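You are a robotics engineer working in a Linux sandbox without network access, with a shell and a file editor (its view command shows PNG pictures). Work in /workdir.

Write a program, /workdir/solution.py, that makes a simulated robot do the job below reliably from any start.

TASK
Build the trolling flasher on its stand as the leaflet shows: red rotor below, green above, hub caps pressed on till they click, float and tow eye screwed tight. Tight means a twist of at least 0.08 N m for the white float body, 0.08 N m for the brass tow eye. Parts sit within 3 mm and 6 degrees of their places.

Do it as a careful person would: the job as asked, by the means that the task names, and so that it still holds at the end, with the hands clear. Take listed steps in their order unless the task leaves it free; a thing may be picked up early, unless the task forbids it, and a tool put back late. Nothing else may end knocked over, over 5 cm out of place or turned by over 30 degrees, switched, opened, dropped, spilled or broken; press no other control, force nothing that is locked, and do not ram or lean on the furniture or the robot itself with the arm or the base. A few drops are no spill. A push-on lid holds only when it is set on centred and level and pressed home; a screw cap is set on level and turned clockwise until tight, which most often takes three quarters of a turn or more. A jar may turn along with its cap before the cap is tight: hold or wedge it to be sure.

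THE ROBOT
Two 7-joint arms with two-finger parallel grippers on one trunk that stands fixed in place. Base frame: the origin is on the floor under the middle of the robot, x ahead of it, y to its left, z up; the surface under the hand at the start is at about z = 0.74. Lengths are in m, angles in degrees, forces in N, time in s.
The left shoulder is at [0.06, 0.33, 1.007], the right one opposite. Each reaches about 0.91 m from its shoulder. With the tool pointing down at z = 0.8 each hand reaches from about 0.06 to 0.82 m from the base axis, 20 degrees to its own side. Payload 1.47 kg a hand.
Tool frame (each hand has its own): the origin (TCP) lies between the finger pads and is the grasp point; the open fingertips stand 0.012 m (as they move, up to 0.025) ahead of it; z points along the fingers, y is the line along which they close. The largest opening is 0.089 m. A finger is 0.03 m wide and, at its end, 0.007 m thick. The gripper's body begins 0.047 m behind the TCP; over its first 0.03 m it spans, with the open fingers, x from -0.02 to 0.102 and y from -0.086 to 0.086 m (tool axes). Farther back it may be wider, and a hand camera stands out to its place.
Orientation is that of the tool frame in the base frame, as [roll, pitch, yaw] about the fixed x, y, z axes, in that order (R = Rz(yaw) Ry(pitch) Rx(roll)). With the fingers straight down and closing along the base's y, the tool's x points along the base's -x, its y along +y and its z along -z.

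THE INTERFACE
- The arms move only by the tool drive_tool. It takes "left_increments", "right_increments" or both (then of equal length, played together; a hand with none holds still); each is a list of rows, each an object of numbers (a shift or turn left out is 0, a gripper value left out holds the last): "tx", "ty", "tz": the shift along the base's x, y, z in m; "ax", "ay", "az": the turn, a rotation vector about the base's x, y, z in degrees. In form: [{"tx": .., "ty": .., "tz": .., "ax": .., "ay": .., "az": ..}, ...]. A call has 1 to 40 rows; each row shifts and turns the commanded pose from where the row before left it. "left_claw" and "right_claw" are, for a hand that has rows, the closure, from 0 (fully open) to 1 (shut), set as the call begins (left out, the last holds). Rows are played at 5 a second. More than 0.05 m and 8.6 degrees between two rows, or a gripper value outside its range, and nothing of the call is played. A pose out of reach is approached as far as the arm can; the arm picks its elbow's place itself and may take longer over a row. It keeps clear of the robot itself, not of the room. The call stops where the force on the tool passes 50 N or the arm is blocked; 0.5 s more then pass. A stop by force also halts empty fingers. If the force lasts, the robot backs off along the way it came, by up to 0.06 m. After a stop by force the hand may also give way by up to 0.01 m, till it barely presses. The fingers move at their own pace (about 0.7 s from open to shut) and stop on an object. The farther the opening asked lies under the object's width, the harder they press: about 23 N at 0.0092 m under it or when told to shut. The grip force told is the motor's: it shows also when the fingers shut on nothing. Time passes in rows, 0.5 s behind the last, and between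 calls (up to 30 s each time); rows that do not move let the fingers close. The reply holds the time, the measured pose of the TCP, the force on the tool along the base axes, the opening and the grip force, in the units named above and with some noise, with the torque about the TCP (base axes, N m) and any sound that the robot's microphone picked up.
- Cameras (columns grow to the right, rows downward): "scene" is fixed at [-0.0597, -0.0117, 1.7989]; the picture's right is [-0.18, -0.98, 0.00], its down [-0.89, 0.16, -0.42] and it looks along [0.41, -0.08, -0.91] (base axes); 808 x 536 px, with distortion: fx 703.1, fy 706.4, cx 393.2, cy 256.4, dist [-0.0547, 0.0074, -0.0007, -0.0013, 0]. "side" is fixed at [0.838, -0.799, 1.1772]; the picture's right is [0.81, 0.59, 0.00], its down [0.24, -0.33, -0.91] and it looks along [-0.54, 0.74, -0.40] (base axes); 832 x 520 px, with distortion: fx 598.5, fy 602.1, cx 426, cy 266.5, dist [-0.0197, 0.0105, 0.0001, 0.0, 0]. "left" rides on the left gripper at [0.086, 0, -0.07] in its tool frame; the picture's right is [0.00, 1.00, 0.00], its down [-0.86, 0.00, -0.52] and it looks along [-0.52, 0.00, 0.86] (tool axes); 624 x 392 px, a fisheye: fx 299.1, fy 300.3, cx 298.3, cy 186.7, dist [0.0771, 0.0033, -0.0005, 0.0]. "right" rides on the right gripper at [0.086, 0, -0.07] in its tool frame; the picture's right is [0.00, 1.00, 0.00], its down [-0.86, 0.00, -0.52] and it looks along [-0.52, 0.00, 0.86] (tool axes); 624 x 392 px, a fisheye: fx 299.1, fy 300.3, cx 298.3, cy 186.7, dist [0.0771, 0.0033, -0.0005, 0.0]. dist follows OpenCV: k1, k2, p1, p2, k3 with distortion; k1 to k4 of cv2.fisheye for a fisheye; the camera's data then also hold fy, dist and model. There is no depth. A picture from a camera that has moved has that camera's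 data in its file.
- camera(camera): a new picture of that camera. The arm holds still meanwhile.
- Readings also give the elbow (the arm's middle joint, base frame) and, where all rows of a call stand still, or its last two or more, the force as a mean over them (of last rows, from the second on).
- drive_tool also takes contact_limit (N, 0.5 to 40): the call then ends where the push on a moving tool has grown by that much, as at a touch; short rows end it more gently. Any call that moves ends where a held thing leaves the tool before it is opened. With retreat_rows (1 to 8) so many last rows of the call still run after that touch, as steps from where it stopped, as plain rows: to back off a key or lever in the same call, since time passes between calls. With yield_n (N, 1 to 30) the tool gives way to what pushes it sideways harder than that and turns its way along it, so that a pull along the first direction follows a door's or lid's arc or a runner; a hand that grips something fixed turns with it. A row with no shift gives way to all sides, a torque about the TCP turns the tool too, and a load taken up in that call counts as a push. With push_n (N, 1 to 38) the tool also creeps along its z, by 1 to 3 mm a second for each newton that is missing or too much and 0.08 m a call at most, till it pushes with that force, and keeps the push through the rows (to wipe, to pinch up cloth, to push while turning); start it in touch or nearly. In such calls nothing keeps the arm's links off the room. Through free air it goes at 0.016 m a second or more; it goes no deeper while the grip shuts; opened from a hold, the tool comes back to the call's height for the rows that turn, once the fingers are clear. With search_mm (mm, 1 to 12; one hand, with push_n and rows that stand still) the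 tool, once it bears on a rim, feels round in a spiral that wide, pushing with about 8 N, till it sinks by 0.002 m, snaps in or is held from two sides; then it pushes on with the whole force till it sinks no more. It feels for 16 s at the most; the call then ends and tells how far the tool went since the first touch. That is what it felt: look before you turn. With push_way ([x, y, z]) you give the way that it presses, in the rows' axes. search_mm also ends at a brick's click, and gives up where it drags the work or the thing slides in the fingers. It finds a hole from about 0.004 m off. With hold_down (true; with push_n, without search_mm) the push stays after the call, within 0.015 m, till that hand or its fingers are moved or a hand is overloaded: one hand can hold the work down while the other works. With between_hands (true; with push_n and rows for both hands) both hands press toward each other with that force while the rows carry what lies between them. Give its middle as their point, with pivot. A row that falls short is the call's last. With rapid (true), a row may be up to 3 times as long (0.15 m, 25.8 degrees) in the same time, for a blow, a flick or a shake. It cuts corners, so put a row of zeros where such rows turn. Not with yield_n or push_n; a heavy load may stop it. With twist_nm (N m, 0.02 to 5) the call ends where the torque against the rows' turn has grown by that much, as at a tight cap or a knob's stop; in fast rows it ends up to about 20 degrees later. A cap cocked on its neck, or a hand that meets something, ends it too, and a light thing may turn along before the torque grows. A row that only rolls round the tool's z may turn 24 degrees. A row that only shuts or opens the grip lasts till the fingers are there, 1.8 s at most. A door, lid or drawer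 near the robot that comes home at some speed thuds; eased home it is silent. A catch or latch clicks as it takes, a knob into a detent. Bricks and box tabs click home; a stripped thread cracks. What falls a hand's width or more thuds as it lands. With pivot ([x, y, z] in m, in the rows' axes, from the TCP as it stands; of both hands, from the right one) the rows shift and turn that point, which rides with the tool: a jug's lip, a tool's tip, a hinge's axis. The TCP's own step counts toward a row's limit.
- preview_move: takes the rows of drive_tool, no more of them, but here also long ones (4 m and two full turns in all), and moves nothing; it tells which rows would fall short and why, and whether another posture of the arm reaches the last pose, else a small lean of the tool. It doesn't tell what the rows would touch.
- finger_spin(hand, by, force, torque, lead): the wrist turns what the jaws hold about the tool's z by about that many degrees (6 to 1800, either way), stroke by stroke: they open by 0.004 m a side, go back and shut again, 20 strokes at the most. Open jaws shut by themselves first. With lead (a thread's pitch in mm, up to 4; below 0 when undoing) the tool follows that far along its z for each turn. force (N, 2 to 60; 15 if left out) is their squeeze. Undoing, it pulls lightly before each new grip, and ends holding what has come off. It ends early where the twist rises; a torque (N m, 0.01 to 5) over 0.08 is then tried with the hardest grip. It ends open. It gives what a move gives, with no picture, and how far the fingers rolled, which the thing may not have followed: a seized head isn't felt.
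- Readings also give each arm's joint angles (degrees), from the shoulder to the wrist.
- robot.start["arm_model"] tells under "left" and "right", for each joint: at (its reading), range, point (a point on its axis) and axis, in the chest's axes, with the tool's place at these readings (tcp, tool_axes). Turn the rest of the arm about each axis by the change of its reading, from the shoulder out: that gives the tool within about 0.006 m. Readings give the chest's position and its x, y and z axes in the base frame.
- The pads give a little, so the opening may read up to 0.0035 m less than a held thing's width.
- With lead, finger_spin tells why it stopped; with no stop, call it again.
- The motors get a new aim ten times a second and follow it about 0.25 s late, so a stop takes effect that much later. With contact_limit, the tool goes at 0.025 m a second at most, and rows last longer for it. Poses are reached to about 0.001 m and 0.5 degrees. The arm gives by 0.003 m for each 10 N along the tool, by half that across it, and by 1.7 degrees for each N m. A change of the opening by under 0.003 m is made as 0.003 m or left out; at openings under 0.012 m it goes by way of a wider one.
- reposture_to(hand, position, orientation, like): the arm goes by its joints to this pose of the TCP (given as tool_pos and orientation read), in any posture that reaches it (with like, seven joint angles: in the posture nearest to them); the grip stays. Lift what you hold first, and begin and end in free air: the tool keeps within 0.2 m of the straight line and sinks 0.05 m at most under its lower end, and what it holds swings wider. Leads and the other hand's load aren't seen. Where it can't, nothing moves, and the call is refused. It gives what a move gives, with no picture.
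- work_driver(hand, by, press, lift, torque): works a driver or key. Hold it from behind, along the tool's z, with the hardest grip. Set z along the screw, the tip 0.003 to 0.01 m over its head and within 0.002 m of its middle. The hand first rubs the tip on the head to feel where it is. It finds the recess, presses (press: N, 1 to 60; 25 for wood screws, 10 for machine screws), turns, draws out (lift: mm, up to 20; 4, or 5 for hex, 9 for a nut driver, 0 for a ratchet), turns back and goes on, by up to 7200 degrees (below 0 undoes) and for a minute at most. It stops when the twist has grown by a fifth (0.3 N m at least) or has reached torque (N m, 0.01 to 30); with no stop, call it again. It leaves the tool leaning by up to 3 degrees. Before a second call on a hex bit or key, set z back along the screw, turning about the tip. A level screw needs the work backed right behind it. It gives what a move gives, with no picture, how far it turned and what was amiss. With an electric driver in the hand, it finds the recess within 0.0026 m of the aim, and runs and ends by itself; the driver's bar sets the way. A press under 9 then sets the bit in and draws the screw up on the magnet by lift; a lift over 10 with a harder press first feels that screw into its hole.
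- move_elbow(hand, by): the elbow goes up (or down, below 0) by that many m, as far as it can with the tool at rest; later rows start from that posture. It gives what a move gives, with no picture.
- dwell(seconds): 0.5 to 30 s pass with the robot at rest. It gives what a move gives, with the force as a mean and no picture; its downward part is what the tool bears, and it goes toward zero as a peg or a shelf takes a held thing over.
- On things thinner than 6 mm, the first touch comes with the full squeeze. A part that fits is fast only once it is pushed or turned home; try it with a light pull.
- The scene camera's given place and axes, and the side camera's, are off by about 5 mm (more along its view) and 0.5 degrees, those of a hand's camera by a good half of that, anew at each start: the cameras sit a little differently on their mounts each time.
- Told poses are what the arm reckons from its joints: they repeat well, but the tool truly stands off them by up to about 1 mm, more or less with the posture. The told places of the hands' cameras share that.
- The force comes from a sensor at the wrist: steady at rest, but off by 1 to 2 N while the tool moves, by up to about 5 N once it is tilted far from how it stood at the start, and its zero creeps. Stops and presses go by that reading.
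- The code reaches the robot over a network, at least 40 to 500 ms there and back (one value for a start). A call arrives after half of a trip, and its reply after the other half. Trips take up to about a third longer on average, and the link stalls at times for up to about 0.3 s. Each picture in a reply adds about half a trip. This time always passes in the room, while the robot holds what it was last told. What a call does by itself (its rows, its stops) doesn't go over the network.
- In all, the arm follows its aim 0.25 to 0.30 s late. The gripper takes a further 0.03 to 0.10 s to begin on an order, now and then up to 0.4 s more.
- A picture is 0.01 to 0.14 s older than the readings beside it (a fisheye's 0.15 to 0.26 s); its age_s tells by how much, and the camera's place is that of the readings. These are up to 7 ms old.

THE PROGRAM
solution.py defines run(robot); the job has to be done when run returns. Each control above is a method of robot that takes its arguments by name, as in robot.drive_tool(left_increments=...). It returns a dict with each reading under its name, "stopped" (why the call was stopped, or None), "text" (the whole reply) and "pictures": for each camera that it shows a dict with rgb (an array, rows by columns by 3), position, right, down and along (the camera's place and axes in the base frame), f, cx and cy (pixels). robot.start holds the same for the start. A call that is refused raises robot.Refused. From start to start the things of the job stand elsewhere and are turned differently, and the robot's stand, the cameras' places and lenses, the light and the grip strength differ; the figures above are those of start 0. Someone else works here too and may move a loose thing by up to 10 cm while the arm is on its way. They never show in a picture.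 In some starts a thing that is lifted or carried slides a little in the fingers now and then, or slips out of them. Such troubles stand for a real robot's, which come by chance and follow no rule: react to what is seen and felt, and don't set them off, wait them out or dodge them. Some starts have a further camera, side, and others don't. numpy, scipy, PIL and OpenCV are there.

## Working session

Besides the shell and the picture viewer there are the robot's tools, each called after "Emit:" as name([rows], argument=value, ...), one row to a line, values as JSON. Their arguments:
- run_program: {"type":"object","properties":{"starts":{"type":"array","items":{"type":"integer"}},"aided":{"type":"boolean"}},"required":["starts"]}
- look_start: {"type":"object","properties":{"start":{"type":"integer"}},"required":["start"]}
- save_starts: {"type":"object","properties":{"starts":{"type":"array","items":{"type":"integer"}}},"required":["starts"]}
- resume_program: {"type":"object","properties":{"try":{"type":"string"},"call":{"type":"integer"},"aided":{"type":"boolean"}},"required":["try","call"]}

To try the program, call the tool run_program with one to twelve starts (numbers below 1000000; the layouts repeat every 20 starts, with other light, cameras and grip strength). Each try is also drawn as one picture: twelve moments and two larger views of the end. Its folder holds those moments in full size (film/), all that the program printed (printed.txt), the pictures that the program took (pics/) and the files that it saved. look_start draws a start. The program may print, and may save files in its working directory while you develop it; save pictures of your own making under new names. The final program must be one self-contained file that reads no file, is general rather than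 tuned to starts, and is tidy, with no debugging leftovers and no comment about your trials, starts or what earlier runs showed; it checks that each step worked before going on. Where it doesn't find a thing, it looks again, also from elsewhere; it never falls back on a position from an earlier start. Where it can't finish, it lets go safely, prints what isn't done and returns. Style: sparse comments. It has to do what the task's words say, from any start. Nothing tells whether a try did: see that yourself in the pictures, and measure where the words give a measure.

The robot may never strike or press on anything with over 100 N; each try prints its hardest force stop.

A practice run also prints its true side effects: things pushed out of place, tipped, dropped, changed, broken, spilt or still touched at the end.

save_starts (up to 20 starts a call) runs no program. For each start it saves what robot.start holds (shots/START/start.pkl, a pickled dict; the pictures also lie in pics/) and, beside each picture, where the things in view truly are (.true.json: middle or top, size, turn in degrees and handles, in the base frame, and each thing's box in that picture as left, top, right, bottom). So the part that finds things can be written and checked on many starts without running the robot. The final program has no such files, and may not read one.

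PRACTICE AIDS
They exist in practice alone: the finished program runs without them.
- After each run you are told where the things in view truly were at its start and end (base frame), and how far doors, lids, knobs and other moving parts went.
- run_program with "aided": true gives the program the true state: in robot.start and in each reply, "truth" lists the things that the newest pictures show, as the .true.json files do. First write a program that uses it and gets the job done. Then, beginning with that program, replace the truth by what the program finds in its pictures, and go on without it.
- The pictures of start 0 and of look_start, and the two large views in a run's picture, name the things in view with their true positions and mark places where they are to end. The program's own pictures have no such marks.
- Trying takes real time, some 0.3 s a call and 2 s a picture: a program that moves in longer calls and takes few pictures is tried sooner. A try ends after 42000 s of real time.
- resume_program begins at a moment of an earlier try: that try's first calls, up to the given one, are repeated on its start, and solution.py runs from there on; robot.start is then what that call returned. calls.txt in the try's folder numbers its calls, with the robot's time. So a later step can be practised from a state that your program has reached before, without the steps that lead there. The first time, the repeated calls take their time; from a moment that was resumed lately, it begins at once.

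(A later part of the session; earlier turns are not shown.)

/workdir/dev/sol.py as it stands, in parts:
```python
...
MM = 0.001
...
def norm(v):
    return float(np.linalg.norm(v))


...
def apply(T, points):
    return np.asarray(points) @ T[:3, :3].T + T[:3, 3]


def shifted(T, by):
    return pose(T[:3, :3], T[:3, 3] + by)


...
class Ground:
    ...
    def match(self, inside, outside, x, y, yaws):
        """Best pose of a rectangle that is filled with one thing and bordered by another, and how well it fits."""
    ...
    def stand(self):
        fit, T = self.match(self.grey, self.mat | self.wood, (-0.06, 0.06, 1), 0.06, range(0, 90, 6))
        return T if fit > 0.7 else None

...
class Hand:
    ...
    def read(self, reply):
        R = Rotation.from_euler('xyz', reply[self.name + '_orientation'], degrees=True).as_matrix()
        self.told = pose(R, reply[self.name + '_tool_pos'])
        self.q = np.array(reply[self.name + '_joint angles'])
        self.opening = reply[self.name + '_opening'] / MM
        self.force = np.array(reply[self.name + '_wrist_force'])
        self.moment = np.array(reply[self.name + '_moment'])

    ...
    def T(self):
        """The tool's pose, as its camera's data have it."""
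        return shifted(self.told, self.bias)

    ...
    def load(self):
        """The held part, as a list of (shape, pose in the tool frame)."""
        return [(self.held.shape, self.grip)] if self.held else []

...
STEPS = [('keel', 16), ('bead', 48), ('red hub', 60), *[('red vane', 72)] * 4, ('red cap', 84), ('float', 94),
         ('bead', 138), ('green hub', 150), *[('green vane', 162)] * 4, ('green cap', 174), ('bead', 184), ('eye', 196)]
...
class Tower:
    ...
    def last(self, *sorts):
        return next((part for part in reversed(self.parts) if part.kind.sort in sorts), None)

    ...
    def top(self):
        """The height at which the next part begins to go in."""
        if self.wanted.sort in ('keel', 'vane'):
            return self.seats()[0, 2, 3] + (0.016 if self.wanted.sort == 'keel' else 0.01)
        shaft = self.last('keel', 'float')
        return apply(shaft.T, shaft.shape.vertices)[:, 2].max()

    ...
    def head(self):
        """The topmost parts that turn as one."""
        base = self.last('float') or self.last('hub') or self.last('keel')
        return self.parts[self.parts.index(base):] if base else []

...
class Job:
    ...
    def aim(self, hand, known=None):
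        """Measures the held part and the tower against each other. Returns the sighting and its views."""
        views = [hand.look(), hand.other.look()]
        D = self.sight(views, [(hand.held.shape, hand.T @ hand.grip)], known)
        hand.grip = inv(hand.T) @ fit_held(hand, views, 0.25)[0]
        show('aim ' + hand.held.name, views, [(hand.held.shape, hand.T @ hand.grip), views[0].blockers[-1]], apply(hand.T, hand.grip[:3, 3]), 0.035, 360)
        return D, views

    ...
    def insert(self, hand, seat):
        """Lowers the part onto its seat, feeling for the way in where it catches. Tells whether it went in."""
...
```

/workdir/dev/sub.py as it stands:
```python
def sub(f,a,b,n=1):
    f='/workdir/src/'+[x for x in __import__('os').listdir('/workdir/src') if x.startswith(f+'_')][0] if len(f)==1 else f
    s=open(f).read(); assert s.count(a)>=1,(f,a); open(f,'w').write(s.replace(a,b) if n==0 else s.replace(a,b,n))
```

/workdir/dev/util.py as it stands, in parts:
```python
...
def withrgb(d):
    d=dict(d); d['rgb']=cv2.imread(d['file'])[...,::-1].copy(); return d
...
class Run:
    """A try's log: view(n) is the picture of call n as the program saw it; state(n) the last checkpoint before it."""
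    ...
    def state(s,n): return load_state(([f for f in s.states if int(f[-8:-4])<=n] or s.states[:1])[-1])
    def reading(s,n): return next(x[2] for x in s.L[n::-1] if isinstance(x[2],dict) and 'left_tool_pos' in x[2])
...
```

View /workdir/tmp/m.jpg

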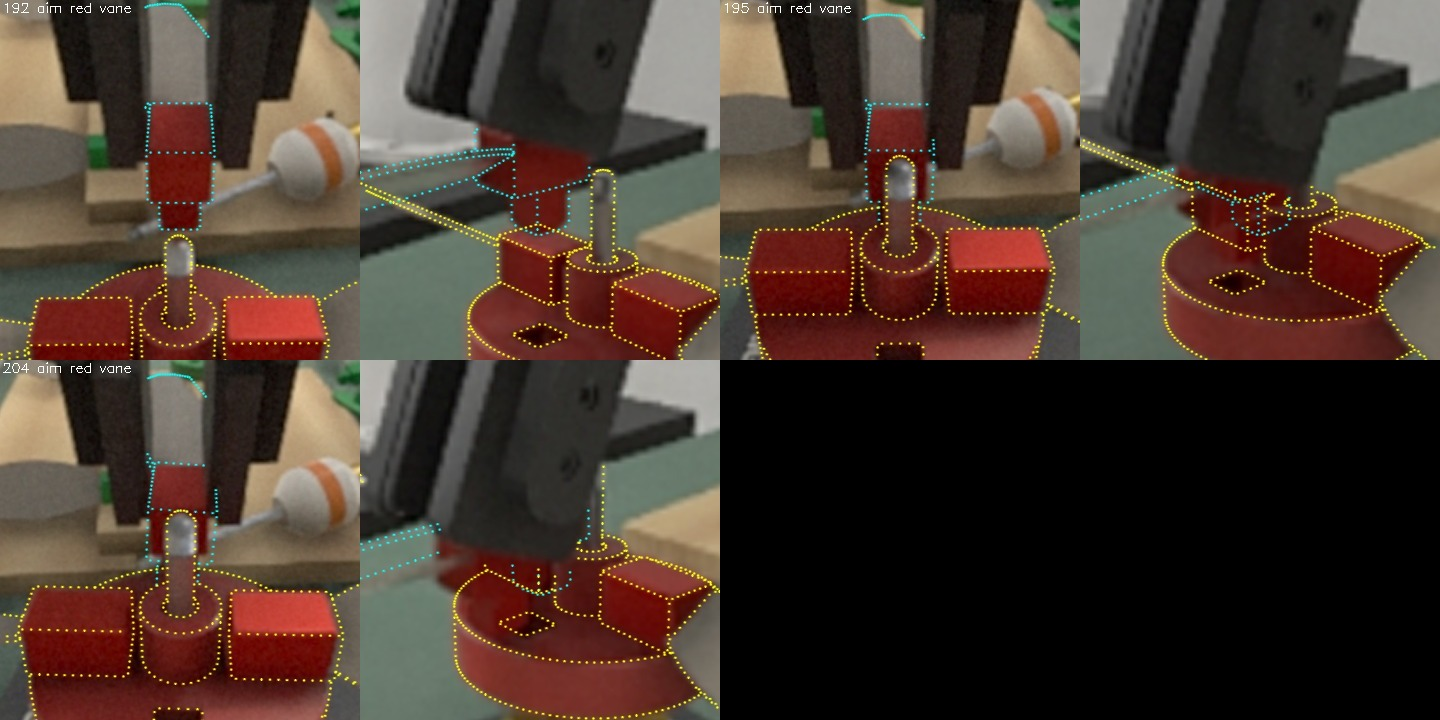

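```bash
cd /workdir; cat dev/build.sh; ls dev; cat dev/devtools.py; sed -n 55,76p dev/util.py; cat src/e_fit.py
```

```text
#!/bin/bash
cd /workdir; cat src/[a-z]_*.py dev/devtools.py > dev/sol.py
base.py
build.sh
devtools.py
dims.py
e1.py
e2.py
e3.py
e4.py
e5.py
e6.py
logwrap.py
mk.sh
mock.py
mont.py
nt.sh
rel.py
slides.py
sol.py
stats.py
sub.py
util.py


# ---- development only
import pickle as _pickle, time as _time, traceback as _tb, os as _os
_state = {'n': 0, 'time': 0, 'file': None, 'shown': 0}
_NAMED = {**{'kind ' + n: k for n, k in KINDS.items()}, **{'shape ' + n: k.shape for n, k in KINDS.items()},
          'STAND': STAND, 'TRAY': TRAY, 'KEEL_TRAY': KEEL_TRAY}


class _P(_pickle.Pickler):
    def persistent_id(self, o):
        if isinstance(o, (Kind, Shape)):
            return next((n for n, x in _NAMED.items() if x is o), None)


class _U(_pickle.Unpickler):
    def persistent_load(self, n):
        return _NAMED[n]

    def find_class(self, module, name):
        return globals()[name] if name in ('Thing', 'Room') else super().find_class(module, name)


def _plain(o):
    if isinstance(o, (Thing, Room)): return ('@' + type(o).__name__, _plain(o.__dict__))
    if isinstance(o, dict): return {k: _plain(v) for k, v in o.items()}
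    if isinstance(o, (list, tuple)): return type(o)(_plain(v) for v in o)
    return o


def _rich(o):
    if isinstance(o, tuple) and len(o) == 2 and isinstance(o[0], str) and o[0].startswith('@'):
        x = object.__new__(globals()[o[0][1:]]); x.__dict__.update(_rich(o[1])); return x
    if isinstance(o, dict): return {k: _rich(v) for k, v in o.items()}
    if isinstance(o, (list, tuple)): return type(o)(_rich(v) for v in o)
    return o


def save_state(f, o):
    with open(f, 'wb') as h: _P(h).dump(_plain(o))


def load_state(f):
    with open(f, 'rb') as h: return _rich(_U(h).load())


def note(*what):
    with np.printoptions(precision=2, suppress=True, linewidth=200):
        text = f"[{_state['n']} t{_state['time']:.0f} c{_time.process_time():.0f}] " + ' '.join(str(round(float(w), 2) if isinstance(w, (float, np.floating)) else w) for w in what)
    text = text.replace('np.float64', '')
    text = __import__('re').sub(r'(\.\d\d)\d+', r'\1', text)
    text = ' '.join(text.split(' ')) if '\n' in text else ' '.join(text.split())
    if _state['file']:
        with open(_state['file'], 'a') as f: print(text, file=f)
    elif _os.environ.get('NOTES'): print(text)


def _crop(c, T, half, n, items, gamma=0.75):
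    a = unit(T - c.eye); up = Z if abs(a[2]) < 0.97 else -c.T[:3, 1]; r = unit(np.cross(a, up)); d = np.cross(a, r)
    g = np.linspace(-half, half, n); A, B = np.meshgrid(g, g)
    uv = c.project(T + A.reshape(-1, 1) * r + B.reshape(-1, 1) * d).reshape(n, n, 2).astype(np.float32)
    im = (255 * (cv2.remap(c.rgb, uv[..., 0], uv[..., 1], cv2.INTER_CUBIC) / 255.) ** gamma).astype(np.uint8)
    for k, (shape, S) in enumerate(items):
        o = Outline(c, shape, S); P = apply(S, o.points) - c.eye; P = P * (norm(T - c.eye) / (P @ a))[:, None] + c.eye - T
        for p in P:
            x, y = (p @ r + half) / (2 * half) * (n - 1), (p @ d + half) / (2 * half) * (n - 1)
            cv2.circle(im, (int(x * 16), int(y * 16)), 10, [(0, 255, 255), (255, 255, 0), (255, 255, 255)][k % 3], -1, cv2.LINE_AA, 4)
    return im


def show(name, views, items, centre, half=0.04, n=300):
    if not _state['file']: return
    im = np.hstack([_crop(v, centre, half, n, items) for v in views])
    cv2.putText(im, f"{_state['n']} {name}", (2, 12), 0, 0.45, (255, 255, 255))
    _state['shown'] += 1
    cv2.imwrite(f"show_{_state['n']:04d}_{_state['shown']:03d}_{name.replace(' ', '_')}.jpg", im[..., ::-1], [cv2.IMWRITE_JPEG_QUALITY, 92])


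def checkpoint(job):
    note('======== step', len(job.tower.parts), job.tower.wanted.name, [h.name for h in job.hands if h.held])
    if _state['file']:
        save_state(f"state_{_state['n']:04d}.pkl", dict(room=job.room, loose=job.loose, parts=job.tower.parts, surveys=job.surveys, extra={k: getattr(job, k) for k in ('surveyed', 'setbacks', 'misses', 'fastened', 'offered', 'undone')},
                   hands={h.name: {k: getattr(h, k) for k in ('mount', 'cast', 'bias', 'held', 'grip', 'width', 'sets', 'told', 'q', 'opening', 'sent', 'tried', 'since')} for h in job.hands}))


def resumed(make, robot):
    if not robot.start.get('time', 1) or not _os.path.exists('/workdir/tmp/resume.txt'):
        return make(robot)
    import glob
    name, n = open('/workdir/tmp/resume.txt').read().split()
    now, robot.start = robot.start, _pickle.load(open(f'/workdir/shots/{int(name.split("start")[1].split("_")[0]) % 20}/start.pkl', 'rb'))
    with open(f'/workdir/runs/{name}/log.pkl', 'rb') as f:
        first = _pickle.load(f)[2]
    if 'arm_model' in first: robot.start = first
    job, state = make(robot), load_state(f'/workdir/runs/{name}/state_{int(n):04d}.pkl')
    job.room = job.tower.room = state['room']
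    job.loose, job.tower.parts, job.surveys = state['loose'], state['parts'], state['surveys']
    job.__dict__.update(state.get('extra', {'surveyed': True}))
    for h in job.hands: h.__dict__.update({'sent': state['hands'][h.name]['told'], **state['hands'][h.name]})
    job.rig.call('dwell', seconds=0.5)
    return job
    for name,args,r,t in L:
        if 'left_tool_pos' in r: last=r
        for h in HANDS:
            if h in r.get('pictures',{}): out[h].append((withrgb(r['pictures'][h]),toolpose(last,h),last[h+'_opening']))
        for th in r.get('truth',[]): truth[th['name'],tuple(th['centre'])]=th
    return out,list(truth.values())
def surveyviews(s):
    D,truth=surveydata(s); M=pickle.load(open('/workdir/tmp/mounts.pkl','rb')); V=[]
    for h in HANDS:
        cast=colour_cast([d[0]['rgb'] for d in D[h][1:]])
        for p,T,o in D[h][1:]:
            v=View(p,cast); tool=v.T@inv(MOUNT); v.T=tool@M[s,h]; v.hands=gripper(tool,89.5)[:2]; v.hand=h; v.name=p['file'].split('/')[-1][:-4]; V.append(v)
    return V,truth

PAL=np.array([(255,0,0),(0,255,0),(255,100,255),(255,255,0),(255,150,0),(190,190,190),(50,50,50),(110,80,40),(0,70,70),(0,0,0)],np.float32)
def labels(v):
    s=np.dstack([v.share(c) for c in range(10)]); return (s@PAL).clip(0,255).astype(np.uint8)
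def surveyworld(s):
    V,truth=surveyviews(s); room,things=load_state(f'/workdir/tmp/world{s}.pkl')
    for v in V: v.blockers=room.fixtures
    return V,truth,room,things
class Run:

def refine(shape, T, views, reaches=(6, 4, 3, 2, 2), slack=(20, 20, 20, 40, 40, 40), axes=None, play=0.0,
           pivot=None, inner=0.6):
    """Moves the pose until the shape's edges lie on those of the pictures.

    `slack` is how far (mm, degrees) it may be off, along and about `axes`;
    `play` is how far (mm) the cameras may disagree with each other.
    """
    start, count = T, len(views)
    pivot = shape.middle if pivot is None else pivot
    A = np.kron(np.eye(2), np.eye(3) if axes is None else axes)
    prior = A @ np.diag(1 / (np.array(slack) * np.repeat([MM, np.pi / 180], 3)) ** 2) @ A.T
    offsets = np.zeros((count, 3))
    for reach in reaches:
        middle = apply(T, pivot)
        rows, misses, weights = [], [], []
        for k, view in enumerate(views):
            line = Outline(view, shape, shifted(T, offsets[k]))
            if len(line.uv) < 4:
                continue
            (line.search if reach > 6 else line.measure)(reach)
            side = line.side @ T[:3, :3].T
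            J = np.zeros((len(side), 6 + 3 * count))
            J[:, :3] = J[:, 6 + 3 * k:9 + 3 * k] = side
            J[:, 3:6] = np.cross(apply(T, line.points) - middle, side)
            rows.append(J * line.scale[:, None])
            misses.append(line.offset)
            weights.append(line.weight * line.strength * np.where(line.outer, 1.0, inner))
        if not rows:
            break
        J, miss, weight = np.vstack(rows), np.concatenate(misses), np.concatenate(weights)
        P = np.eye(6 + 3 * count) / (max(play, 1e-3) * MM) ** 2
        P[:6, :6] = prior
        away = np.r_[middle - apply(start, pivot), np.radians(turn_of(T @ inv(start))), offsets.ravel()]
        x = np.zeros(len(P))
        for width in (0.6, 0.3, 0.2):
            w = weight / (1 + ((miss - J @ x) / (width * reach)) ** 2) ** 2 / 0.8 ** 2
            x = np.linalg.solve((J.T * w) @ J + P, (J.T * w) @ miss - P @ away)
        T = shifted(turned(T, turn(np.degrees(x[3:6])), middle), x[:3])
        offsets += x[6:].reshape(-1, 3)
    return T, offsets


MOUNT = pose(Rotation.from_euler('xyz', [-31.14, 0, 90], degrees=True).as_matrix(), [0.0863, 0, -0.0705])
KNUCKLES = Shape([(box((-20, 20), (-90, 90), (-47, -21)), GREY)], spacing=20)


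def calibrate(views, opening):
    """Where a hand's camera truly sits in the tool frame, from the open fingers in its pictures."""
    view = copy.copy(views[0])
    view.signal = sum(v.signal for v in views) / len(views)
    view.T, view.hands, view.blockers = MOUNT, [], [(KNUCKLES, np.eye(4))]
    fingers = finger_shape(opening)
    line = Outline(view, fingers, np.eye(4))
    points, across = line.points[line.outer][::2], line.across[line.outer][::2]
    best = np.zeros(3)
    for step, probe in ((2 * MM, 4), (0.5 * MM, 1.5)):
        shifts = best + step * box(*[range(-4, 5)] * 3)
        uv = view.project(points + shifts[:, None])
        contrast = sample(view.signal, uv + probe * across)[..., 0] - sample(view.signal, uv - probe * across)[..., 0]
        best = shifts[contrast.clip(-5, 15).mean(1).argmax()]
    T = refine(fingers, pose(None, best), [view], (3, 2, 2, 1.5), (3, 3, 3, 0.25, 0.25, 0.25), pivot=view.eye, inner=0)[0]
    return inv(T) @ MOUNT
```

```bash
cd /workdir; cat src/d_view.py; cat src/f_find.py
```

```text
# ------------------------------------------------------------------ vision

LUMA_CHROMA = np.array([[0.3, 0.5, 0.2], [1.0, -1.0, 0.0], [0.35, 0.35, -0.7]], np.float32)


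# Colours as lines in the plane of log(red / green) and log(blue / green), with the mat's colour as the reference.
MAT_TINT = np.array([-0.14, -0.16, 4.58], np.float32)
TINTS = {MAT: [(-0.16, -0.16), (-0.1, -0.16)],
         GREY: [(0.02, -0.02), (0.12, -0.15)],
         WOOD: [(0.18, -0.3), (0.28, -0.43)],
         GREEN: [(-0.27, -0.3), (-1.2, -0.75), (-0.6, -1.2), (-0.2, -0.45)],
         RED: [(0.6, -0.12), (1.6, -0.25), (1.4, -0.7), (0.75, -0.25)],
         PINK: [(0.38, 0.02), (0.8, 0.22), (1.5, 0.55)],
         GOLD: [(0.15, -0.7), (0.2, -1.7), (0.48, -1.5), (0.33, -0.7)],
         ORANGE: [(0.5, -0.5), (0.8, -0.9)]}


def tint_table():
    grid = np.stack(np.meshgrid(*[(np.arange(256) - 128) / 64] * 2, indexing='ij'), -1)
    far = np.full((256, 256, HOLE + 1), 99.0)
    for colour, line in TINTS.items():
        for a, b in itertools.pairwise(np.array(line)):
            s = np.clip((grid - a) @ (b - a) / norm(b - a) ** 2, 0, 1)
            far[..., colour] = np.minimum(far[..., colour], np.linalg.norm(grid - a - s[..., None] * (b - a), axis=2))
    share = np.exp((far.min(2, keepdims=True) - far) / 0.025)
    return (share / share.sum(2, keepdims=True)).astype(np.float32)


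TINT_TABLE = tint_table()


def tints(rgb):
    log = np.log(cv2.GaussianBlur(rgb.astype(np.float32), (0, 0), 0.6) + 8)
    return np.dstack([log[..., 0] - log[..., 1], log[..., 2] - log[..., 1], log[..., 1]])


def colour_cast(images):
    t = np.vstack([tints(rgb)[::4, ::4].reshape(-1, 3) for rgb in images])
    mat = (t[:, 0] < -0.04) & (t[:, 0] > -0.35) & (np.abs(t[:, 1] + 0.16) < 0.15) & (t[:, 2] > 3.8)
    return np.median(t[mat], 0) - MAT_TINT if mat.sum() > 200 else np.zeros(3, np.float32)


def sample(image, uv):
    flat = uv.reshape(-1, 1, 2).astype(np.float32)
    flat = np.pad(flat, ((0, -len(flat) % 64), (0, 0), (0, 0))).reshape(-1, 64, 2)
    out = cv2.remap(image, flat, None, cv2.INTER_LINEAR, borderMode=cv2.BORDER_REPLICATE)
    return out.reshape(-1, *image.shape[2:])[:uv.size // 2].reshape(*uv.shape[:-1], *image.shape[2:])


class View:
    """A picture with the camera's pose. `hands` and `blockers` are (shape, pose) pairs known to stand in it."""

    def __init__(self, picture, cast=0.0):
        axes = np.array([picture['right'], picture['down'], picture['along']], float).T
        self.T = pose(Rotation.from_matrix(axes).as_matrix(), picture['position'])
        self.focal = np.array([picture['f'], picture['fy']], float)
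        self.centre = np.array([picture['cx'], picture['cy']], float)
        self.dist = np.array(picture['dist'], float)
        self.fisheye = picture['model'] == 'fisheye'
        self.rgb = np.asarray(picture['rgb'])
        self.size = np.array(self.rgb.shape[1::-1])
        self.signal = cv2.GaussianBlur(self.rgb.astype(np.float32), (0, 0), 0.5) @ LUMA_CHROMA.T
        self.cast, self.hands, self.blockers, self.trim = cast, [], [], np.zeros(3)
        self.claimed = np.zeros(self.rgb.shape[:2], np.uint16)

    def codes(self):
        t = tints(self.rgb) - self.cast
        t = t * [64, 64, 255 / 0.4] + [128.5, 128.5, -3.6 * 255 / 0.4]
        glare = np.minimum(self.rgb[..., 0] - 222.0, self.rgb[..., 1] - 185.0) * 12
        return np.clip(np.dstack([t, glare]), 0, 255).astype(np.uint8)

    def share(self, colours, at=...):
        """How far pixels belong to the colours. Glare counts as brass."""
        a, b, light, glare = np.moveaxis(self.codes[at], -1, 0)
        pale = np.equal(colours, PALE)
        share = TINT_TABLE[a, b, np.where(pale, GREY, colours)] * np.where(pale, light / np.float32(255), 1)
        return np.maximum(share, np.equal(colours, GOLD) * glare / np.float32(255))

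    def free(self, colours, at=...):
        return self.claimed[at] >> colours & 1 == 0

    @property
    def eye(self):
        return self.T[:3, 3]

    def stretch(self, t):
        k, s = self.dist, t * t
        if self.fisheye:
            return 1 + s * (k[0] + s * (k[1] + s * (k[2] + s * k[3])))
        return 1 + s * (k[0] + s * k[1])

    def project(self, points):
        q = (points - self.eye) @ self.T[:3, :3]
        r = np.hypot(q[..., 0], q[..., 1]) + 1e-12
        t = np.arctan2(r, q[..., 2])
        t = np.minimum(t, 1.6) if self.fisheye else np.tan(np.minimum(t, 1.0))
        return q[..., :2] * (t * self.stretch(t) / r)[..., None] * self.focal + self.centre

    def rays(self, uv):
        xy = (np.asarray(uv, float) - self.centre) / self.focal
        r = np.hypot(xy[..., 0], xy[..., 1]) + 1e-12
        t = r
        for _ in range(10):
            t = r / self.stretch(t)
        t = t if self.fisheye else np.arctan(t)
        return np.concatenate([xy * (np.sin(t) / r)[..., None], np.cos(t)[..., None]], -1) @ self.T[:3, :3].T

    def on_level(self, uv, z):
        ray = self.rays(uv)
        return self.eye + ray * ((z - self.eye[2]) / np.minimum(ray[..., 2], -1e-3))[..., None]

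    def shows(self, points, margin=3, sunk=0.8 * MM):
        uv = self.project(points)
        ok = ((uv > margin) & (uv < self.size - 1 - margin)).all(-1)
        for shape, T in self.hands + self.blockers:
            eye, local = apply(inv(T), self.eye), apply(inv(T), points)
            near = ok & (np.linalg.norm(np.cross(unit(local - eye), shape.middle - eye), axis=1) < shape.radius)
            if near.any():
                ok[near] = ~shape.hides(eye, local[near], -sunk)
        return ok

    def cover(self, shape, T, samples=1500):
        """Pixels that the shape covers, its colour there, and the area (square mm) that each stands for."""
        uv = self.project(apply(T, shape.vertices))
        size = norm(apply(T, shape.middle) - self.eye) / self.focal[0]
        step = max(1, round(shape.radius / size / math.sqrt(samples)))
        low, high = np.maximum(uv.min(0) - 2, 0) // step * step, np.minimum(uv.max(0) + 3, self.size)
        uv = np.mgrid[int(low[0]):max(int(high[0]), int(low[0])):step, int(low[1]):max(int(high[1]), int(low[1])):step]
        uv = uv.reshape(2, -1).T
        rays = self.rays(uv)
        depths = shape.depths(apply(inv(T), self.eye), rays @ T[:3, :3])
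        i = np.flatnonzero(np.isfinite(depths.min(1)))
        i = i[self.shows(self.eye + rays[i] * depths[i].min(1)[:, None])]
        return uv[i], shape.colours[depths[i].argmin(1)], (step * size / MM) ** 2

    def agreement(self, uv, colours):
        u, v = np.clip(uv[..., 0], 0, self.size[0] - 1), np.clip(uv[..., 1], 0, self.size[1] - 1)
        counts = self.free(colours, (v, u)) & (u == uv[..., 0]) & (v == uv[..., 1])
        return counts * (2 * self.share(colours, (v, u)) - 1)

    def claim(self, shape, T):
        """Marks the shape's pixels as explained."""
        for vertices, colour in shape.solids:
            points = apply(T, vertices)
            if ((points - self.eye) @ self.T[:3, 2]).min() > 0.01:
                mask = np.zeros(self.rgb.shape[:2], np.uint8)
                hull = cv2.convexHull(self.project(points).round().astype(np.int32))
                cv2.polylines(cv2.fillConvexPoly(mask, hull, 1), [hull], True, 1, 4)
                for c in {PINK: (PINK, RED), GREY: (GREY, PALE), PALE: (PALE, GOLD), ORANGE: (ORANGE, GOLD)}.get(colour, (colour,)):
                    self.claimed[mask > 0] |= 1 << c


class Outline:
    """The edges of a shape that a view shows, and where the picture has them."""

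    def __init__(self, view, shape, T):
        eye = apply(inv(T), view.eye)
        ray = unit(shape.edge - eye)
        f1, f2 = (ray * shape.n1).sum(1), (ray * shape.n2).sum(1)
        limb = f1 * f2 < 0
        i = np.flatnonzero(limb | (shape.sharp & (np.maximum(f1, f2) < -0.12)))
        i = i[np.abs((ray[i] * shape.along[i]).sum(1)) < 0.95]
        i = i[~shape.hides(eye, shape.edge[i])]
        self.possible = shape.weight[i].sum()
        i = i[view.shows(apply(T, shape.edge[i]))]
        side = unit(np.cross(shape.along[i], ray[i]))
        side *= np.where((side * (shape.n1[i] + shape.n2[i])).sum(1) < 0, -1, 1)[:, None]
        self.view, self.index = view, i
        self.points, self.side = shape.edge[i], side
        self.colour, self.weight = shape.edge_colour[i], shape.weight[i]
        self.outer = limb[i] & ~shape.hides(eye, self.points + side * 0.7 * MM, 1.0)
        self.uv = view.project(apply(T, self.points))
        self.tangent = unit(view.project(apply(T, self.points + shape.along[i] * 0.1 * MM)) - self.uv)
        self.across = self.tangent[:, ::-1] * [1, -1]
        step = ((view.project(apply(T, self.points + side * 0.1 * MM)) - self.uv) * self.across).sum(1)
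        self.across *= np.sign(step)[:, None]
        self.scale = np.abs(step) / (0.1 * MM)

    def measure(self, reach):
        """Sets each point's offset (pixels) to the likeliest edge within reach, and that edge's strength."""
        s = np.arange(-reach - 1.5, reach + 1.6, 0.5)
        line = self.uv[:, None] + self.across[:, None] * s[:, None]
        colours = sum(sample(self.view.signal, line + k * self.tangent[:, None]) for k in (-1, 0, 1)) / 3
        slope = np.linalg.norm(colours[:, 3:] - colours[:, :-3], axis=2) / (0.4 + colours[:, 2:-1, 0] / 200)
        s = (s[3:] + s[:-3])[1:-1] / 2
        before, here, after = slope[:, :-2], slope[:, 1:-1], slope[:, 2:]
        merit = np.where((here >= before) & (here > after), np.sqrt(here), 0) * np.exp(-(s / reach) ** 2)
        k = merit.argmax(1)
        n = np.arange(len(k))
        a, b, c = before[n, k], here[n, k], after[n, k]
        self.offset = s[k] + np.clip(0.25 * (a - c) / np.minimum(a - 2 * b + c, -1e-6), -0.3, 0.3)
        self.strength = np.where(merit[n, k] > 0, np.clip((b - 3) / 15, 0, 1), 0)

    def search(self, reach):
        """Sets the offsets by the one shift of the whole outline that lays it best on edges."""
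        s = np.arange(-1.5 * reach - 2, 1.5 * reach + 2.1, 0.5)
        colours = sample(self.view.signal, self.uv[:, None] + self.across[:, None] * s[:, None])
        slope = np.linalg.norm(colours[:, 3:] - colours[:, :-3], axis=2) / (0.4 + colours[:, 2:-1, 0] / 200)
        shifts = np.mgrid[-reach:reach + 1, -reach:reach + 1].reshape(2, -1).T
        offsets = shifts @ self.across.T
        found = np.clip((slope - 3) / 15, 0, 1)[np.arange(len(slope)), ((offsets - s[0] - 0.5) * 2).astype(int)]
        merit = found @ (self.weight * np.where(self.outer | (self.colour == HOLE), 1, 0.5))
        best = (merit * (1 - 0.1 * (shifts ** 2).sum(1) / reach ** 2)).argmax()
        self.offset, self.strength = offsets[best], found[best]


# ----------------------------------------------------------- finding parts

TABLE = 0.74


def orientations(axes, spins, period=360, along=Z):
    """Rotations that point `along` all round the sphere, each with several turns about it."""
    k = np.arange(axes)
    tilt, azimuth = np.arccos(1 - 2 * k / (axes - 1)), k * 2.39996
    spin = Rotation.from_rotvec(np.outer(np.arange(spins) * period / spins, Z), degrees=True).as_matrix()
    R = Rotation.from_euler('yz', np.c_[tilt, azimuth]).as_matrix()[:, None] @ spin
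    return R.reshape(-1, 3, 3) @ (np.eye(3) if along is Z else swing(along, Z))


SIGHTS = orientations(120, 1)[:, :, 2]


class Kind:
    """A sort of part.

    `core` (mm) is the middle of its thickest piece, which has the colour `colour` and looks `girth` mm thick.
    It repeats itself every `spin` degrees about its z (0: round) and lies at rest with one of `ups` upward.
    """

    def __init__(self, name, shape, colour, core, girth, turns, spin, ups):
        self.name, self.shape, self.colour = name, shape, colour
        self.sort = name.split()[-1]
        self.core, self.girth, self.turns, self.spin, self.ups = np.array(core) * MM, girth, turns, spin, ups
        probes = []
        for c in set(shape.colours):
            skin = shape.skin[shape.skin[:, 6] == c]
            skin = skin[np.lexsort(np.round(skin[:, [0, 3, 4, 5]].T / [[0.001], [0.7], [0.7], [0.7]]))]
            probes.append(skin[np.unique(np.linspace(0, len(skin) - 1, 56).astype(int))])
            probes[-1][:, 7] *= skin[:, 7].sum() / probes[-1][:, 7].sum() / MM ** 2 * (0.5 if c == PALE else 1)
        probes = np.vstack(probes)
        self.probes, self.probe_colours = probes[:, :3] - self.core, probes[:, 6].astype(int)
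        self.probe_areas = np.array([np.maximum(probes[:, 3:6] @ sight, 0) * probes[:, 7]
                                     * ~shape.hides(sight, probes[:, :3]) for sight in SIGHTS])
        height = {'vane': 11, 'hub': 11.5, 'cap': 1.5}.get(self.sort)
        self.flip = height and pose(turn(X * 180), Z * height * MM)


class Thing:
    def __init__(self, kind, T, lie='free', merit=0.0):
        self.kind, self.shape, self.T, self.lie, self.merit = kind, kind.shape, T, lie, merit

    @property
    def core(self):
        return apply(self.T, self.kind.core)


VANE_TURNS, DISC_TURNS = orientations(260, 12, along=X), orientations(60, 1)
KINDS = {kind.name: kind for kind in [
    Kind('keel', KEEL, GOLD, (0, 0, 16), (4, 20), orientations(150, 8, 180), 180, (Z, X, Y)),
    Kind('bead', BEAD, PINK, (0, 0, 6), (3, 10), DISC_TURNS, 0, (Z, X)),
    Kind('float', FLOAT, PALE, (0, 0, 25), (8, 20), orientations(500, 1), 0, (Z,)),
    Kind('eye', EYE, GOLD, (0, 0, 17), (2.4, 16), orientations(80, 6, 180), 180, (Z, unit([0, 0.97, -0.22]))),
    *[kind for name, colour in (('red', RED), ('green', GREEN)) for kind in (
        Kind(name + ' hub', hub_shape(colour), colour, (0, 0, 7), (7, 34), DISC_TURNS, 90, (Z, -Z)),
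        Kind(name + ' cap', cap_shape(colour), colour, (0, 0, 2), (7, 28), DISC_TURNS, 0, (Z, -Z)),
        Kind(name + ' vane', vane_shape(colour), colour, (1.5, 0, 4), (3, 13), VANE_TURNS, 360, ()))]]}


def judge(shape, T, views, offsets=None):
    """How well the pictures bear a pose out.

    Gives a merit, the shares of its colours and of its edges that are there, and the edges' part of the merit.
    """
    sums = np.full(4, 1e-6)
    for k, view in enumerate(views):
        S = T if offsets is None else shifted(T, offsets[k])
        uv, colours, area = view.cover(shape, S)
        weight = area * np.where(colours == PALE, 0.5, 1)
        sums[:2] += view.agreement(uv, colours) @ weight, weight.sum()
        line = Outline(view, shape, S)
        if len(line.uv) > 3:
            line.measure(2)
            weight = line.weight * shape.spacing * np.where(line.outer | (line.colour == HOLE), 1, 0.5)
            sums[2:] += (line.strength * np.exp(-(line.offset / 0.9) ** 2)) @ weight, weight.sum()
    agree, area, found, length = sums / len(views)
    return agree + 3 * (found - 0.4 * length), (1 + agree / area) / 2, found / length, found - 0.4 * length


def rough_merit(kind, R, core, views, room=None):
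    """Colour agreement for many poses at once, given by rotation and place of the core."""
    points = core[:, None] + kind.probes @ R.transpose(0, 2, 1)
    merit = 0
    for view in views:
        areas = kind.probe_areas[((view.eye - core.mean(0)) @ R @ SIGHTS.T).argmax(1)]
        merit = merit + (view.agreement((view.project(points) + 0.5).astype(int), kind.probe_colours) * areas).sum(1)
    merit = merit / len(views)
    sunk = np.maximum(0, -room.support(points[:, ::2]).min(1) / MM - 2) if room else 0
    return merit - np.abs(merit) * np.minimum(0.04 * sunk, 1)


def guesses(kind, core, views, room, R, count, flat=False):
    """Distinct poses near a place that the colours speak for, starting from the rotations R."""
    rng, found = np.random.default_rng(0), []
    merit = rough_merit(kind, R, np.tile(core, (len(R), 1)), views, room)
    while len(found) < count and merit.max() > -1e9:
        best, place = R[merit.argmax()], core
        alike = R[:, :, 2] @ best[:, 2] > 0.85
        if kind.spin > 90:
            side = R[:, :, 0] @ best[:, 0]
            alike &= (np.abs(side) if kind.spin == 180 else side) > 0.85
        merit[alike] = -np.inf
        for size in (1, 1, 0.7, 0.5, 0.3, 0.2):
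            steps = rng.normal(size=(40, 6)) * size * (np.arange(40) > 0)[:, None] * ((0, 0, 1, 1, 1, 0) if flat else 1)
            tried = Rotation.from_rotvec(steps[:, :3] * 8, degrees=True).as_matrix() @ best
            places = place + steps[:, 3:] * 2.5 * MM
            value = rough_merit(kind, tried, places, views, room)
            best, place = tried[value.argmax()], places[value.argmax()]
        found.append((value.max(), kind, pose(best, place - best @ kind.core), 'flat' if flat else 'free'))
    return found


def candidates(kind, core, views, room):
    """Rough poses of a part near a place: lying anyhow, flat on a support, or in a socket."""
    lowest = ((kind.shape.vertices - kind.core) @ kind.turns[:, 2].T).min(0) + core[2]
    found = guesses(kind, core, views, room, kind.turns[lowest > min(TABLE - 0.015, np.quantile(lowest, 0.8))], 6)
    for up, level in itertools.product(kind.ups, room.LEVELS):
        height = level - ((kind.shape.vertices - kind.core) @ up).min()
        if abs(height - core[2]) < 0.014:
            yaws = [0] if kind.spin <= 90 and abs(up[2]) == 1 else range(0, 360, 12)
            R = np.array([turn(Z * yaw) @ swing(up, Z) for yaw in yaws])
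            found += guesses(kind, np.r_[core[:2], height], views, room, R, 1, flat=True)
    seats = [T for T in room.seats(kind) if norm(apply(T, kind.core) - core) < 0.014]
    return found, [(kind, T, 'seated') for T in seats]


def best_spin(kind, T, views):
    """A hub's turn about its axis: where its four holes are darkest."""
    spins = np.arange(0, 90, 3.0)
    a = np.radians(spins[:, None] + 90 * np.arange(4)).ravel()
    up = (views[0].eye - T[:3, 3]) @ T[:3, 2] > 0
    points = apply(T, np.c_[HOLE_RADIUS * np.cos(a), HOLE_RADIUS * np.sin(a), np.full(len(a), 0.0117 * up)])
    light = 0
    for view in views:
        seen = view.shows(points) & ~kind.shape.hides(apply(inv(T), view.eye), apply(inv(T), points))
        value = np.log(sample(view.signal, view.project(points))[:, 0] + 8)
        if seen.any():
            light = light + np.where(seen, value - value[seen].mean(), 0)
    light = np.broadcast_to(light, len(a)).reshape(-1, 4).sum(1)
    return T @ pose(turn(Z * spins[sum(np.roll(light, k) for k in range(-3, 4)).argmin()]))


SLACKS = {'free': (5, 5, 5, 20, 20, 20), 'flat': (5, 5, 0.3, 0.2, 0.2, 20), 'seated': (3, 3, 0.4, 1.5, 1.5, 4),
          'built': (2, 2, 1, 3, 3, 3)}


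def settle(kind, T, lie, views, room):
    """Fits a rough pose closely. A pose that is at rest counts for more, one that floats or sinks in for less."""
    T = refine(kind.shape, T, views, (4, 3, 2), SLACKS[lie], play=0.7)[0]
    if kind.spin == 90:
        T = best_spin(kind, T, views)
    T, offsets = refine(kind.shape, T, views, (2.5, 2, 2), SLACKS[lie], play=0.7)
    merit, colours, edges, _ = judge(kind.shape, T, views, offsets)
    clear = 0 if lie == 'seated' else room.support(apply(T, kind.shape.cloud)).min() / MM
    merit *= (1 if lie == 'free' else 1.06) - np.clip(0.04 * (abs(clear) - 1.5), 0, 0.15 if clear > 0 else 0.9)
    return Thing(kind, T, lie, merit if colours > 0.7 and edges > 0.3 else 0)


def identify(kinds, core, views, room, known=None, thorough=False):
    """The kind and pose that explain the pictures best near a place."""
    rough, poses = [], [(known.kind, known.T, known.lie)] if known else []
    for kind in kinds:
        found, seated = candidates(kind, core, views, room)
        rough += found
        poses += seated
        for shift in (X, -X, Y, -Y, Z, -Z) if thorough else ():
            rough += candidates(kind, core + 7 * MM * shift, views, room)[0]
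    rough.sort(key=lambda r: -r[0])
    rough = [r[1:] for r in rough if r[0] >= rough[0][0] - 0.3 * abs(rough[0][0])]
    poses += [r for r in rough if r[2] == 'free'][:16 if thorough else 4] + [r for r in rough if r[2] == 'flat'][:3]
    best = max((settle(*p, views, room) for p in poses), key=lambda thing: thing.merit)
    if best.kind.flip is None:
        return best
    return max(best, settle(best.kind, best.T @ best.kind.flip, 'free', views, room), key=lambda thing: thing.merit)


def views_of(point, views, count=5):
    seeing = [v for v in views if v.shows(point[None], 10, 8 * MM)[0]]
    return sorted(seeing, key=lambda v: norm(v.eye - point))[:count]


def patches(colour, views, allowed):
    """Middles and half widths (mm) of the unexplained patches of a colour, widest first."""
    depth = []
    for view in views:
        share = view.share(colour) + (view.share(ORANGE) if colour == PALE else 0)
        mask = cv2.morphologyEx(((share > 0.5) & view.free(colour)).astype(np.uint8), cv2.MORPH_CLOSE, np.ones((3, 3)))
        depth.append(cv2.GaussianBlur(cv2.distanceTransform(mask, cv2.DIST_L2, 5), (0, 0), 1))

    def width(points):
        widths = np.full((len(views), len(points)), np.nan)
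        for view, d, row in zip(views, depth, widths):
            far = np.linalg.norm(points - view.eye, axis=1)
            if far.min() < 0.45:
                seen = view.shows(points, 6) & (far < 0.45)
                row[seen] = (sample(d, view.project(points)) * far / view.focal[0] / MM)[seen]
        count = np.isfinite(widths).sum(0)
        return np.where(count > 1, (np.nansum(np.sqrt(widths), 0) / np.maximum(count, 1)) ** 2, 0)

    found = []
    for view, d in zip(views, depth):
        v, u = np.nonzero((d == cv2.dilate(d, np.ones((15, 15)))) & (d > (6 if colour == PALE else 2)))
        rough = view.on_level(np.c_[u, v], TABLE + 0.015)
        for k in np.flatnonzero(allowed(rough) & (np.linalg.norm(rough - view.eye, axis=1) < 0.42)):
            if any(norm(np.cross(p - view.eye, unit(rough[k] - view.eye))) < (w + 3) * MM for p, w in found):
                continue
            points = view.on_level(np.c_[u, v][k], TABLE + np.arange(3, 60, 3) * MM)
            points = points[width(points).argmax()] + 2 * MM * box(*[range(-2, 3)] * 3)
            widths = width(points)
            if widths.max() > 2.4 and allowed(points[widths.argmax()][None])[0]:
                found.append((points[widths.argmax()], widths.max()))
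    return sorted(found, key=lambda f: -f[1])


def find_things(kinds, views, room):
    things = []
    for view in views:
        uv = np.moveaxis(np.indices(view.size[::-1] // 4)[::-1], 0, -1) * 4 + 2
        outside = cv2.resize(1 - room.allows(view.on_level(uv, TABLE)).astype(np.uint16), view.size.tolist(),
                             interpolation=cv2.INTER_NEAREST)
        view.claimed |= outside << PALE | outside << GOLD
    for colour in (RED, GREEN, PINK, PALE, GOLD):
        tried = []
        while any(kind.colour == colour for kind in kinds):
            before = len(things)
            for core, width in patches(colour, views, room.allows):
                fitting = [k for k in kinds if k.girth[0] < width < k.girth[1]
                           and (k.colour == colour or (k.sort, colour) == ('eye', PALE))]
                near = views_of(core, views)
                taken = any(t.shape.distance(apply(inv(t.T), core[None]))[0] < 2 * MM for t in things)
                if not fitting or len(near) < 2 or taken or any(norm(core - p) < 5 * MM for p in tried):
                    continue
                tried.append(core)
                thing = identify(fitting, core, near, room)
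                if thing.merit > 60:
                    things.append(thing)
                    for view in views:
                        view.claim(thing.shape, thing.T)
            if len(things) == before:
                break
    return things
```

```bash
cd /workdir; export OMP_NUM_THREADS=1; cat dev/sub.py; cat > tmp/ed.py <<'E'
import sys; sys.path.insert(0,'/workdir/dev')
from sub import sub
sub('k',"""('red cap', 84), ('float', 94),
         ('bead', 138), ('green hub', 150), *[('green vane', 162)] * 4, ('green cap', 174), ('bead', 184), ('eye', 196)]""",
"""('red cap', 84.5), ('float', 96.7),
         ('bead', 140.7), ('green hub', 152.7), *[('green vane', 164.7)] * 4, ('green cap', 177.2), ('bead', 187.6), ('eye', 201.2)]""")
E
python tmp/ed.py; dev/build.sh; cat > dev/aims.py <<'E'
import sys,re; sys.path[:0]=['/workdir/dev','/workdir']
from util import *
import sol
OLD=[16,48,60,72,72,72,72,84,94,138,150,162,162,162,162,174,184,196]
NAMES={'keel':'keel','bead':'bead','red hub':'red rotor','green hub':'green rotor','red vane':'red leaf','green vane':'green leaf','red cap':'red hub cap','green cap':'green hub cap'}
MID={'keel':(0,0,43.5),'bead':(0,0,6),'hub':(0,0,12),'cap':(0,0,5.2),'vane':(37.25,0,1.8)}
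class Fake:
    Refused=Exception
def job_at(R,n):
    """A Job in the state of the last checkpoint before call n, with that call's readings."""
    rb=Fake(); rb.start=R.L[0][2]; job=Job(rb); st=R.state(n)
    job.room=job.tower.room=st['room']; job.loose,job.tower.parts=st['loose'],st['parts']; job.__dict__.update(st.get('extra',{}))
    if R.dir.split('/')[-1]<'013':
        for k,p in enumerate(job.tower.parts): p.T=shifted(p.T,Z*(STEPS[k][1]-OLD[k])*MM)
    for h in job.hands: h.__dict__.update(st['hands'][h.name]); h.read(R.reading(n))
    for h in job.hands: h.sent=h.told
    return job
def feed(R,job,ns):
    """Makes the hands' next looks return the pictures of these calls."""
    q={}
    for n in ns: q[R.L[n][1]['camera']]=n
    def camera(camera): return {'pictures':{camera:withrgb(R.L[q[camera]][2]['pictures'][camera])}}
    job.rig.robot.camera=camera
    for h in job.hands: h.read(R.reading(ns[0])); h.sent=h.told
def episodes(name):
    """Lists of the calls at which the aims of one set_on ended."""
    out=[]; prev=''
    for l in open(f'/workdir/runs/{name}/notes.txt'):
        m=re.match(r'\[(\d+) .*?\] (\S+)',l)
        if not m: continue
        if m[2].startswith('====='): out.append([])
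        if m[2]=='grip' and prev=='sight': out[-1].append(int(m[1]))
        if m[2] not in('slid?','spun?'): prev=m[2]
    return [e for e in out if e]
def truth_at(R,n): return next(x[2]['truth'] for x in R.L[n::-1] if isinstance(x[2],dict) and 'truth' in x[2])
def error(R,n,job,hand,D):
    tr=truth_at(R,n); k=hand.held
    def near(name,P):
        c=[np.array(t['centre']) for t in tr if NAMES.get(name,'?') in t['name']]
        c=min(c,key=lambda c:norm(c-P)) if c else None
        return c if c is not None and norm(c-P)<0.012 else None
    if k.sort not in MID: return None
    P=apply(hand.T@hand.grip,np.array(MID[k.sort])*MM); t=near(k.name,P)
    if t is None: return None
    refs=[job.tower.last('hub')] if k.sort=='vane' else [p for p in job.tower.head() if p.kind.sort in('keel','bead','hub','cap')] or job.tower.parts[-1:]
    es=[]
    for p in refs:
        if p.kind.sort in MID:
            Q=apply(D@p.T,np.array(MID[p.kind.sort])*MM); u=near(p.kind.name,Q)
            if u is not None: es.append(Q-u)
    if not es:
        u=[np.array(x['centre']) for x in tr if 'stand' in x['name']][0]; z=job.tower.top(); Q=apply(D,np.r_[job.room.stand[:2,3],z]); es=[Q-np.r_[u[:2],z]]
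    return (P-t)/MM,np.mean(es,0)/MM
if __name__=='__main__':
    res=[]
    for name in sys.argv[2:]:
        R=Run(name)
        for ep in episodes(name):
            job=job_at(R,ep[0]); hand=next(h for h in job.hands if h.held); D=None
            for i,n in enumerate(ep[:2]):
                feed(R,job,[n-1,n]); g=hand.grip
                try: D,views=job.aim(hand,D)
                except Setback as e: print(name,n,hand.held.name,e); break
                res.append(dict(run=name,n=n,i=i,kind=hand.held.name,step=len(job.tower.parts),err=error(R,n,job,hand,D),D=D,grip=hand.grip,before=g,tool=hand.T,trim=views[1].trim,
                    dz=(apply(D,np.r_[job.room.stand[:2,3],job.tower.top()])[2]-job.tower.top())/MM))
    pickle.dump(res,open(f'/workdir/tmp/aims_{sys.argv[1]}.pkl','wb'))
E
cat > dev/aimsum.py <<'E'
import sys,pickle,numpy as np,glob
np.set_printoptions(precision=2,suppress=True)
res=[r for f in glob.glob(f'/workdir/tmp/aims_{sys.argv[1]}?.pkl') for r in pickle.load(open(f,'rb'))]
for i in (0,1):
  for sort in ('keel','bead','hub','vane','cap'):
    rs=[r for r in res if r['i']==i and sort in r['kind'] and r['err']]
    if not rs: continue
    e=np.array([r['err'][0]-r['err'][1] for r in rs]); lat=np.hypot(e[:,0],e[:,1])
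    print(i,sort,len(rs),'lat med/90/max',np.quantile(lat,[.5,.9,1]),'z mean/sd',np.array([e[:,2].mean(),e[:,2].std()]),'| held z',np.array([f([r['err'][0][2] for r in rs]) for f in (np.mean,np.std)]),'tower z',np.array([f([r['err'][1][2] for r in rs]) for f in (np.mean,np.std)]))
print([(r['run'][4:],r['n'],r['i'],r['kind'],(r['err'][0]-r['err'][1]).round(1).tolist()) for r in res if r['err'] and np.hypot(*(r['err'][0]-r['err'][1])[:2])>2.3])
E
time (python dev/aims.py a1 012_start0 012_start1 012_start4 & python dev/aims.py a2 012_start7 012_start10 012_start13; wait); python dev/aimsum.py a
```

```text
def sub(f,a,b,n=1):
    f='/workdir/src/'+[x for x in __import__('os').listdir('/workdir/src') if x.startswith(f+'_')][0] if len(f)==1 else f
    s=open(f).read(); assert s.count(a)>=1,(f,a); open(f,'w').write(s.replace(a,b) if n==0 else s.replace(a,b,n))
012_start1 100 red hub the stand is not as it was
012_start1 139 red vane the stand is not as it was
012_start1 165 red vane the stand is not as it was
012_start1 192 red vane the stand is not as it was
012_start1 294 red vane the stand is not as it was
012_start1 321 red vane the stand is not as it was
012_start1 347 red cap the stand is not as it was
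012_start1 393 float the stand is not as it was
012_start1 579 bead the stand is not as it was
012_start1 608 green hub the stand is not as it was
012_start1 636 green vane the stand is not as it was
012_start1 664 green vane the stand is not as it was
012_start1 704 green vane the stand is not as it was
012_start1 741 green vane the stand is not as it was
012_start1 824 green cap the stand is not as it was
012_start1 852 bead the stand is not as it was
012_start1 906 eye the stand is not as it was
012_start4 97 red hub the stand is not as it was
012_start4 125 red vane the stand is not as it was
012_start4 162 red vane the stand is not as it was
012_start4 204 red vane the stand is not as it was
012_start4 302 red vane the stand is not as it was
012_start4 327 red cap the stand is not as it was
012_start4 371 float the stand is not as it was
012_start4 564 bead the stand is not as it was
012_start4 624 bead the stand is not as it was
012_start4 661 green hub the stand is not as it was
012_start4 689 green vane the stand is not as it was
012_start4 714 green vane the stand is not as it was
012_start4 740 green vane the stand is not as it was
012_start4 781 green vane the stand is not as it was
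012_start4 808 green cap the stand is not as it was
012_start4 838 green cap the stand is not as it was
012_start4 910 bead the stand is not as it was
012_start4 956 eye the stand is not as it was
012_start4 983 eye the stand is not as it was
012_start7 85 bead the stand is not as it was
012_start7 110 red hub the stand is not as it was
012_start7 141 red vane the stand is not as it was
012_start7 166 red vane the stand is not as it was
012_start7 219 red vane the stand is not as it was
012_start7 358 red vane the stand is not as it was
012_start7 499 red vane the stand is not as it was
012_start7 525 red vane the stand is not as it was
012_start7 550 red cap the stand is not as it was
012_start7 591 float the stand is not as it was
012_start7 836 bead the stand is not as it was
012_start7 916 green hub the stand is not as it was
012_start7 953 green vane the stand is not as it was
012_start7 979 green vane the stand is not as it was
012_start7 1161 green vane the stand is not as it was
012_start7 1205 green vane the stand is not as it was
012_start7 1233 green cap the stand is not as it was
012_start7 1265 bead the stand is not as it was
012_start7 1329 bead the stand is not as it was
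012_start7 1406 eye the stand is not as it was
012_start7 1434 eye the stand is not as it was
012_start10 712 eye the eye is not to be made out in the fingers
012_start10 715 eye the eye is not to be made out in the fingers
012_start10 741 eye the eye is not to be made out in the fingers
012_start10 743 eye the eye is not to be made out in the fingers
012_start10 769 eye the eye is not to be made out in the fingers
012_start10 772 eye the eye is not to be made out in the fingers
012_start13 99 red hub the stand is not as it was
012_start13 130 red vane the stand is not as it was
012_start13 201 red vane the stand is not as it was
012_start13 226 red vane the stand is not as it was
012_start13 319 red vane the stand is not as it was
012_start13 346 red cap the stand is not as it was
012_start13 427 float the stand is not as it was
012_start13 570 bead the stand is not as it was
012_start13 598 green hub the stand is not as it was
012_start13 637 green vane the stand is not as it was
012_start13 664 green vane the stand is not as it was
012_start13 711 green vane the stand is not as it was
012_start13 738 green vane the stand is not as it was
012_start13 764 green cap the stand is not as it was
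012_start13 793 bead the stand is not as it was
012_start13 905 eye the stand is not as it was
0 keel 6 lat med/90/max [0.65 1.19 1.27] z mean/sd [-0.02  0.44] | held z [0.74 0.94] tower z [0.77 0.94]
0 bead 10 lat med/90/max [1.14 1.98 2.13] z mean/sd [0.02 0.52] | held z [0.74 1.01] tower z [0.72 0.66]
0 hub 4 lat med/90/max [0.38 0.87 0.96] z mean/sd [0.31 0.34] | held z [1.4  0.61] tower z [1.09 0.42]
0 vane 17 lat med/90/max [0.75 1.5  3.38] z mean/sd [0.27 0.5 ] | held z [0.89 0.96] tower z [0.61 0.91]
0 cap 3 lat med/90/max [0.84 1.27 1.38] z mean/sd [0.5 0.4] | held z [1.78 0.48] tower z [1.28 0.41]
1 keel 6 lat med/90/max [1.   1.18 1.32] z mean/sd [0.02 0.72] | held z [0.86 0.57] tower z [0.85 1.17]
1 bead 9 lat med/90/max [1.13 1.44 1.52] z mean/sd [-0.15  0.54] | held z [0.39 0.79] tower z [0.54 0.88]
1 hub 4 lat med/90/max [0.6  1.22 1.43] z mean/sd [0.03 0.22] | held z [1.46 0.76] tower z [1.43 0.68]
1 vane 16 lat med/90/max [1.05 1.65 1.86] z mean/sd [0.58 0.55] | held z [1.35 0.64] tower z [0.77 0.67]
1 cap 3 lat med/90/max [0.46 0.69 0.75] z mean/sd [-0.11  0.43] | held z [1.05 0.44] tower z [1.16 0.15]
[('start0', 710, 0, 'green vane', [-0.7, 3.3, 1.0])]
real	1m17.882s
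user	2m21.787s
sys	0m4.814s
```

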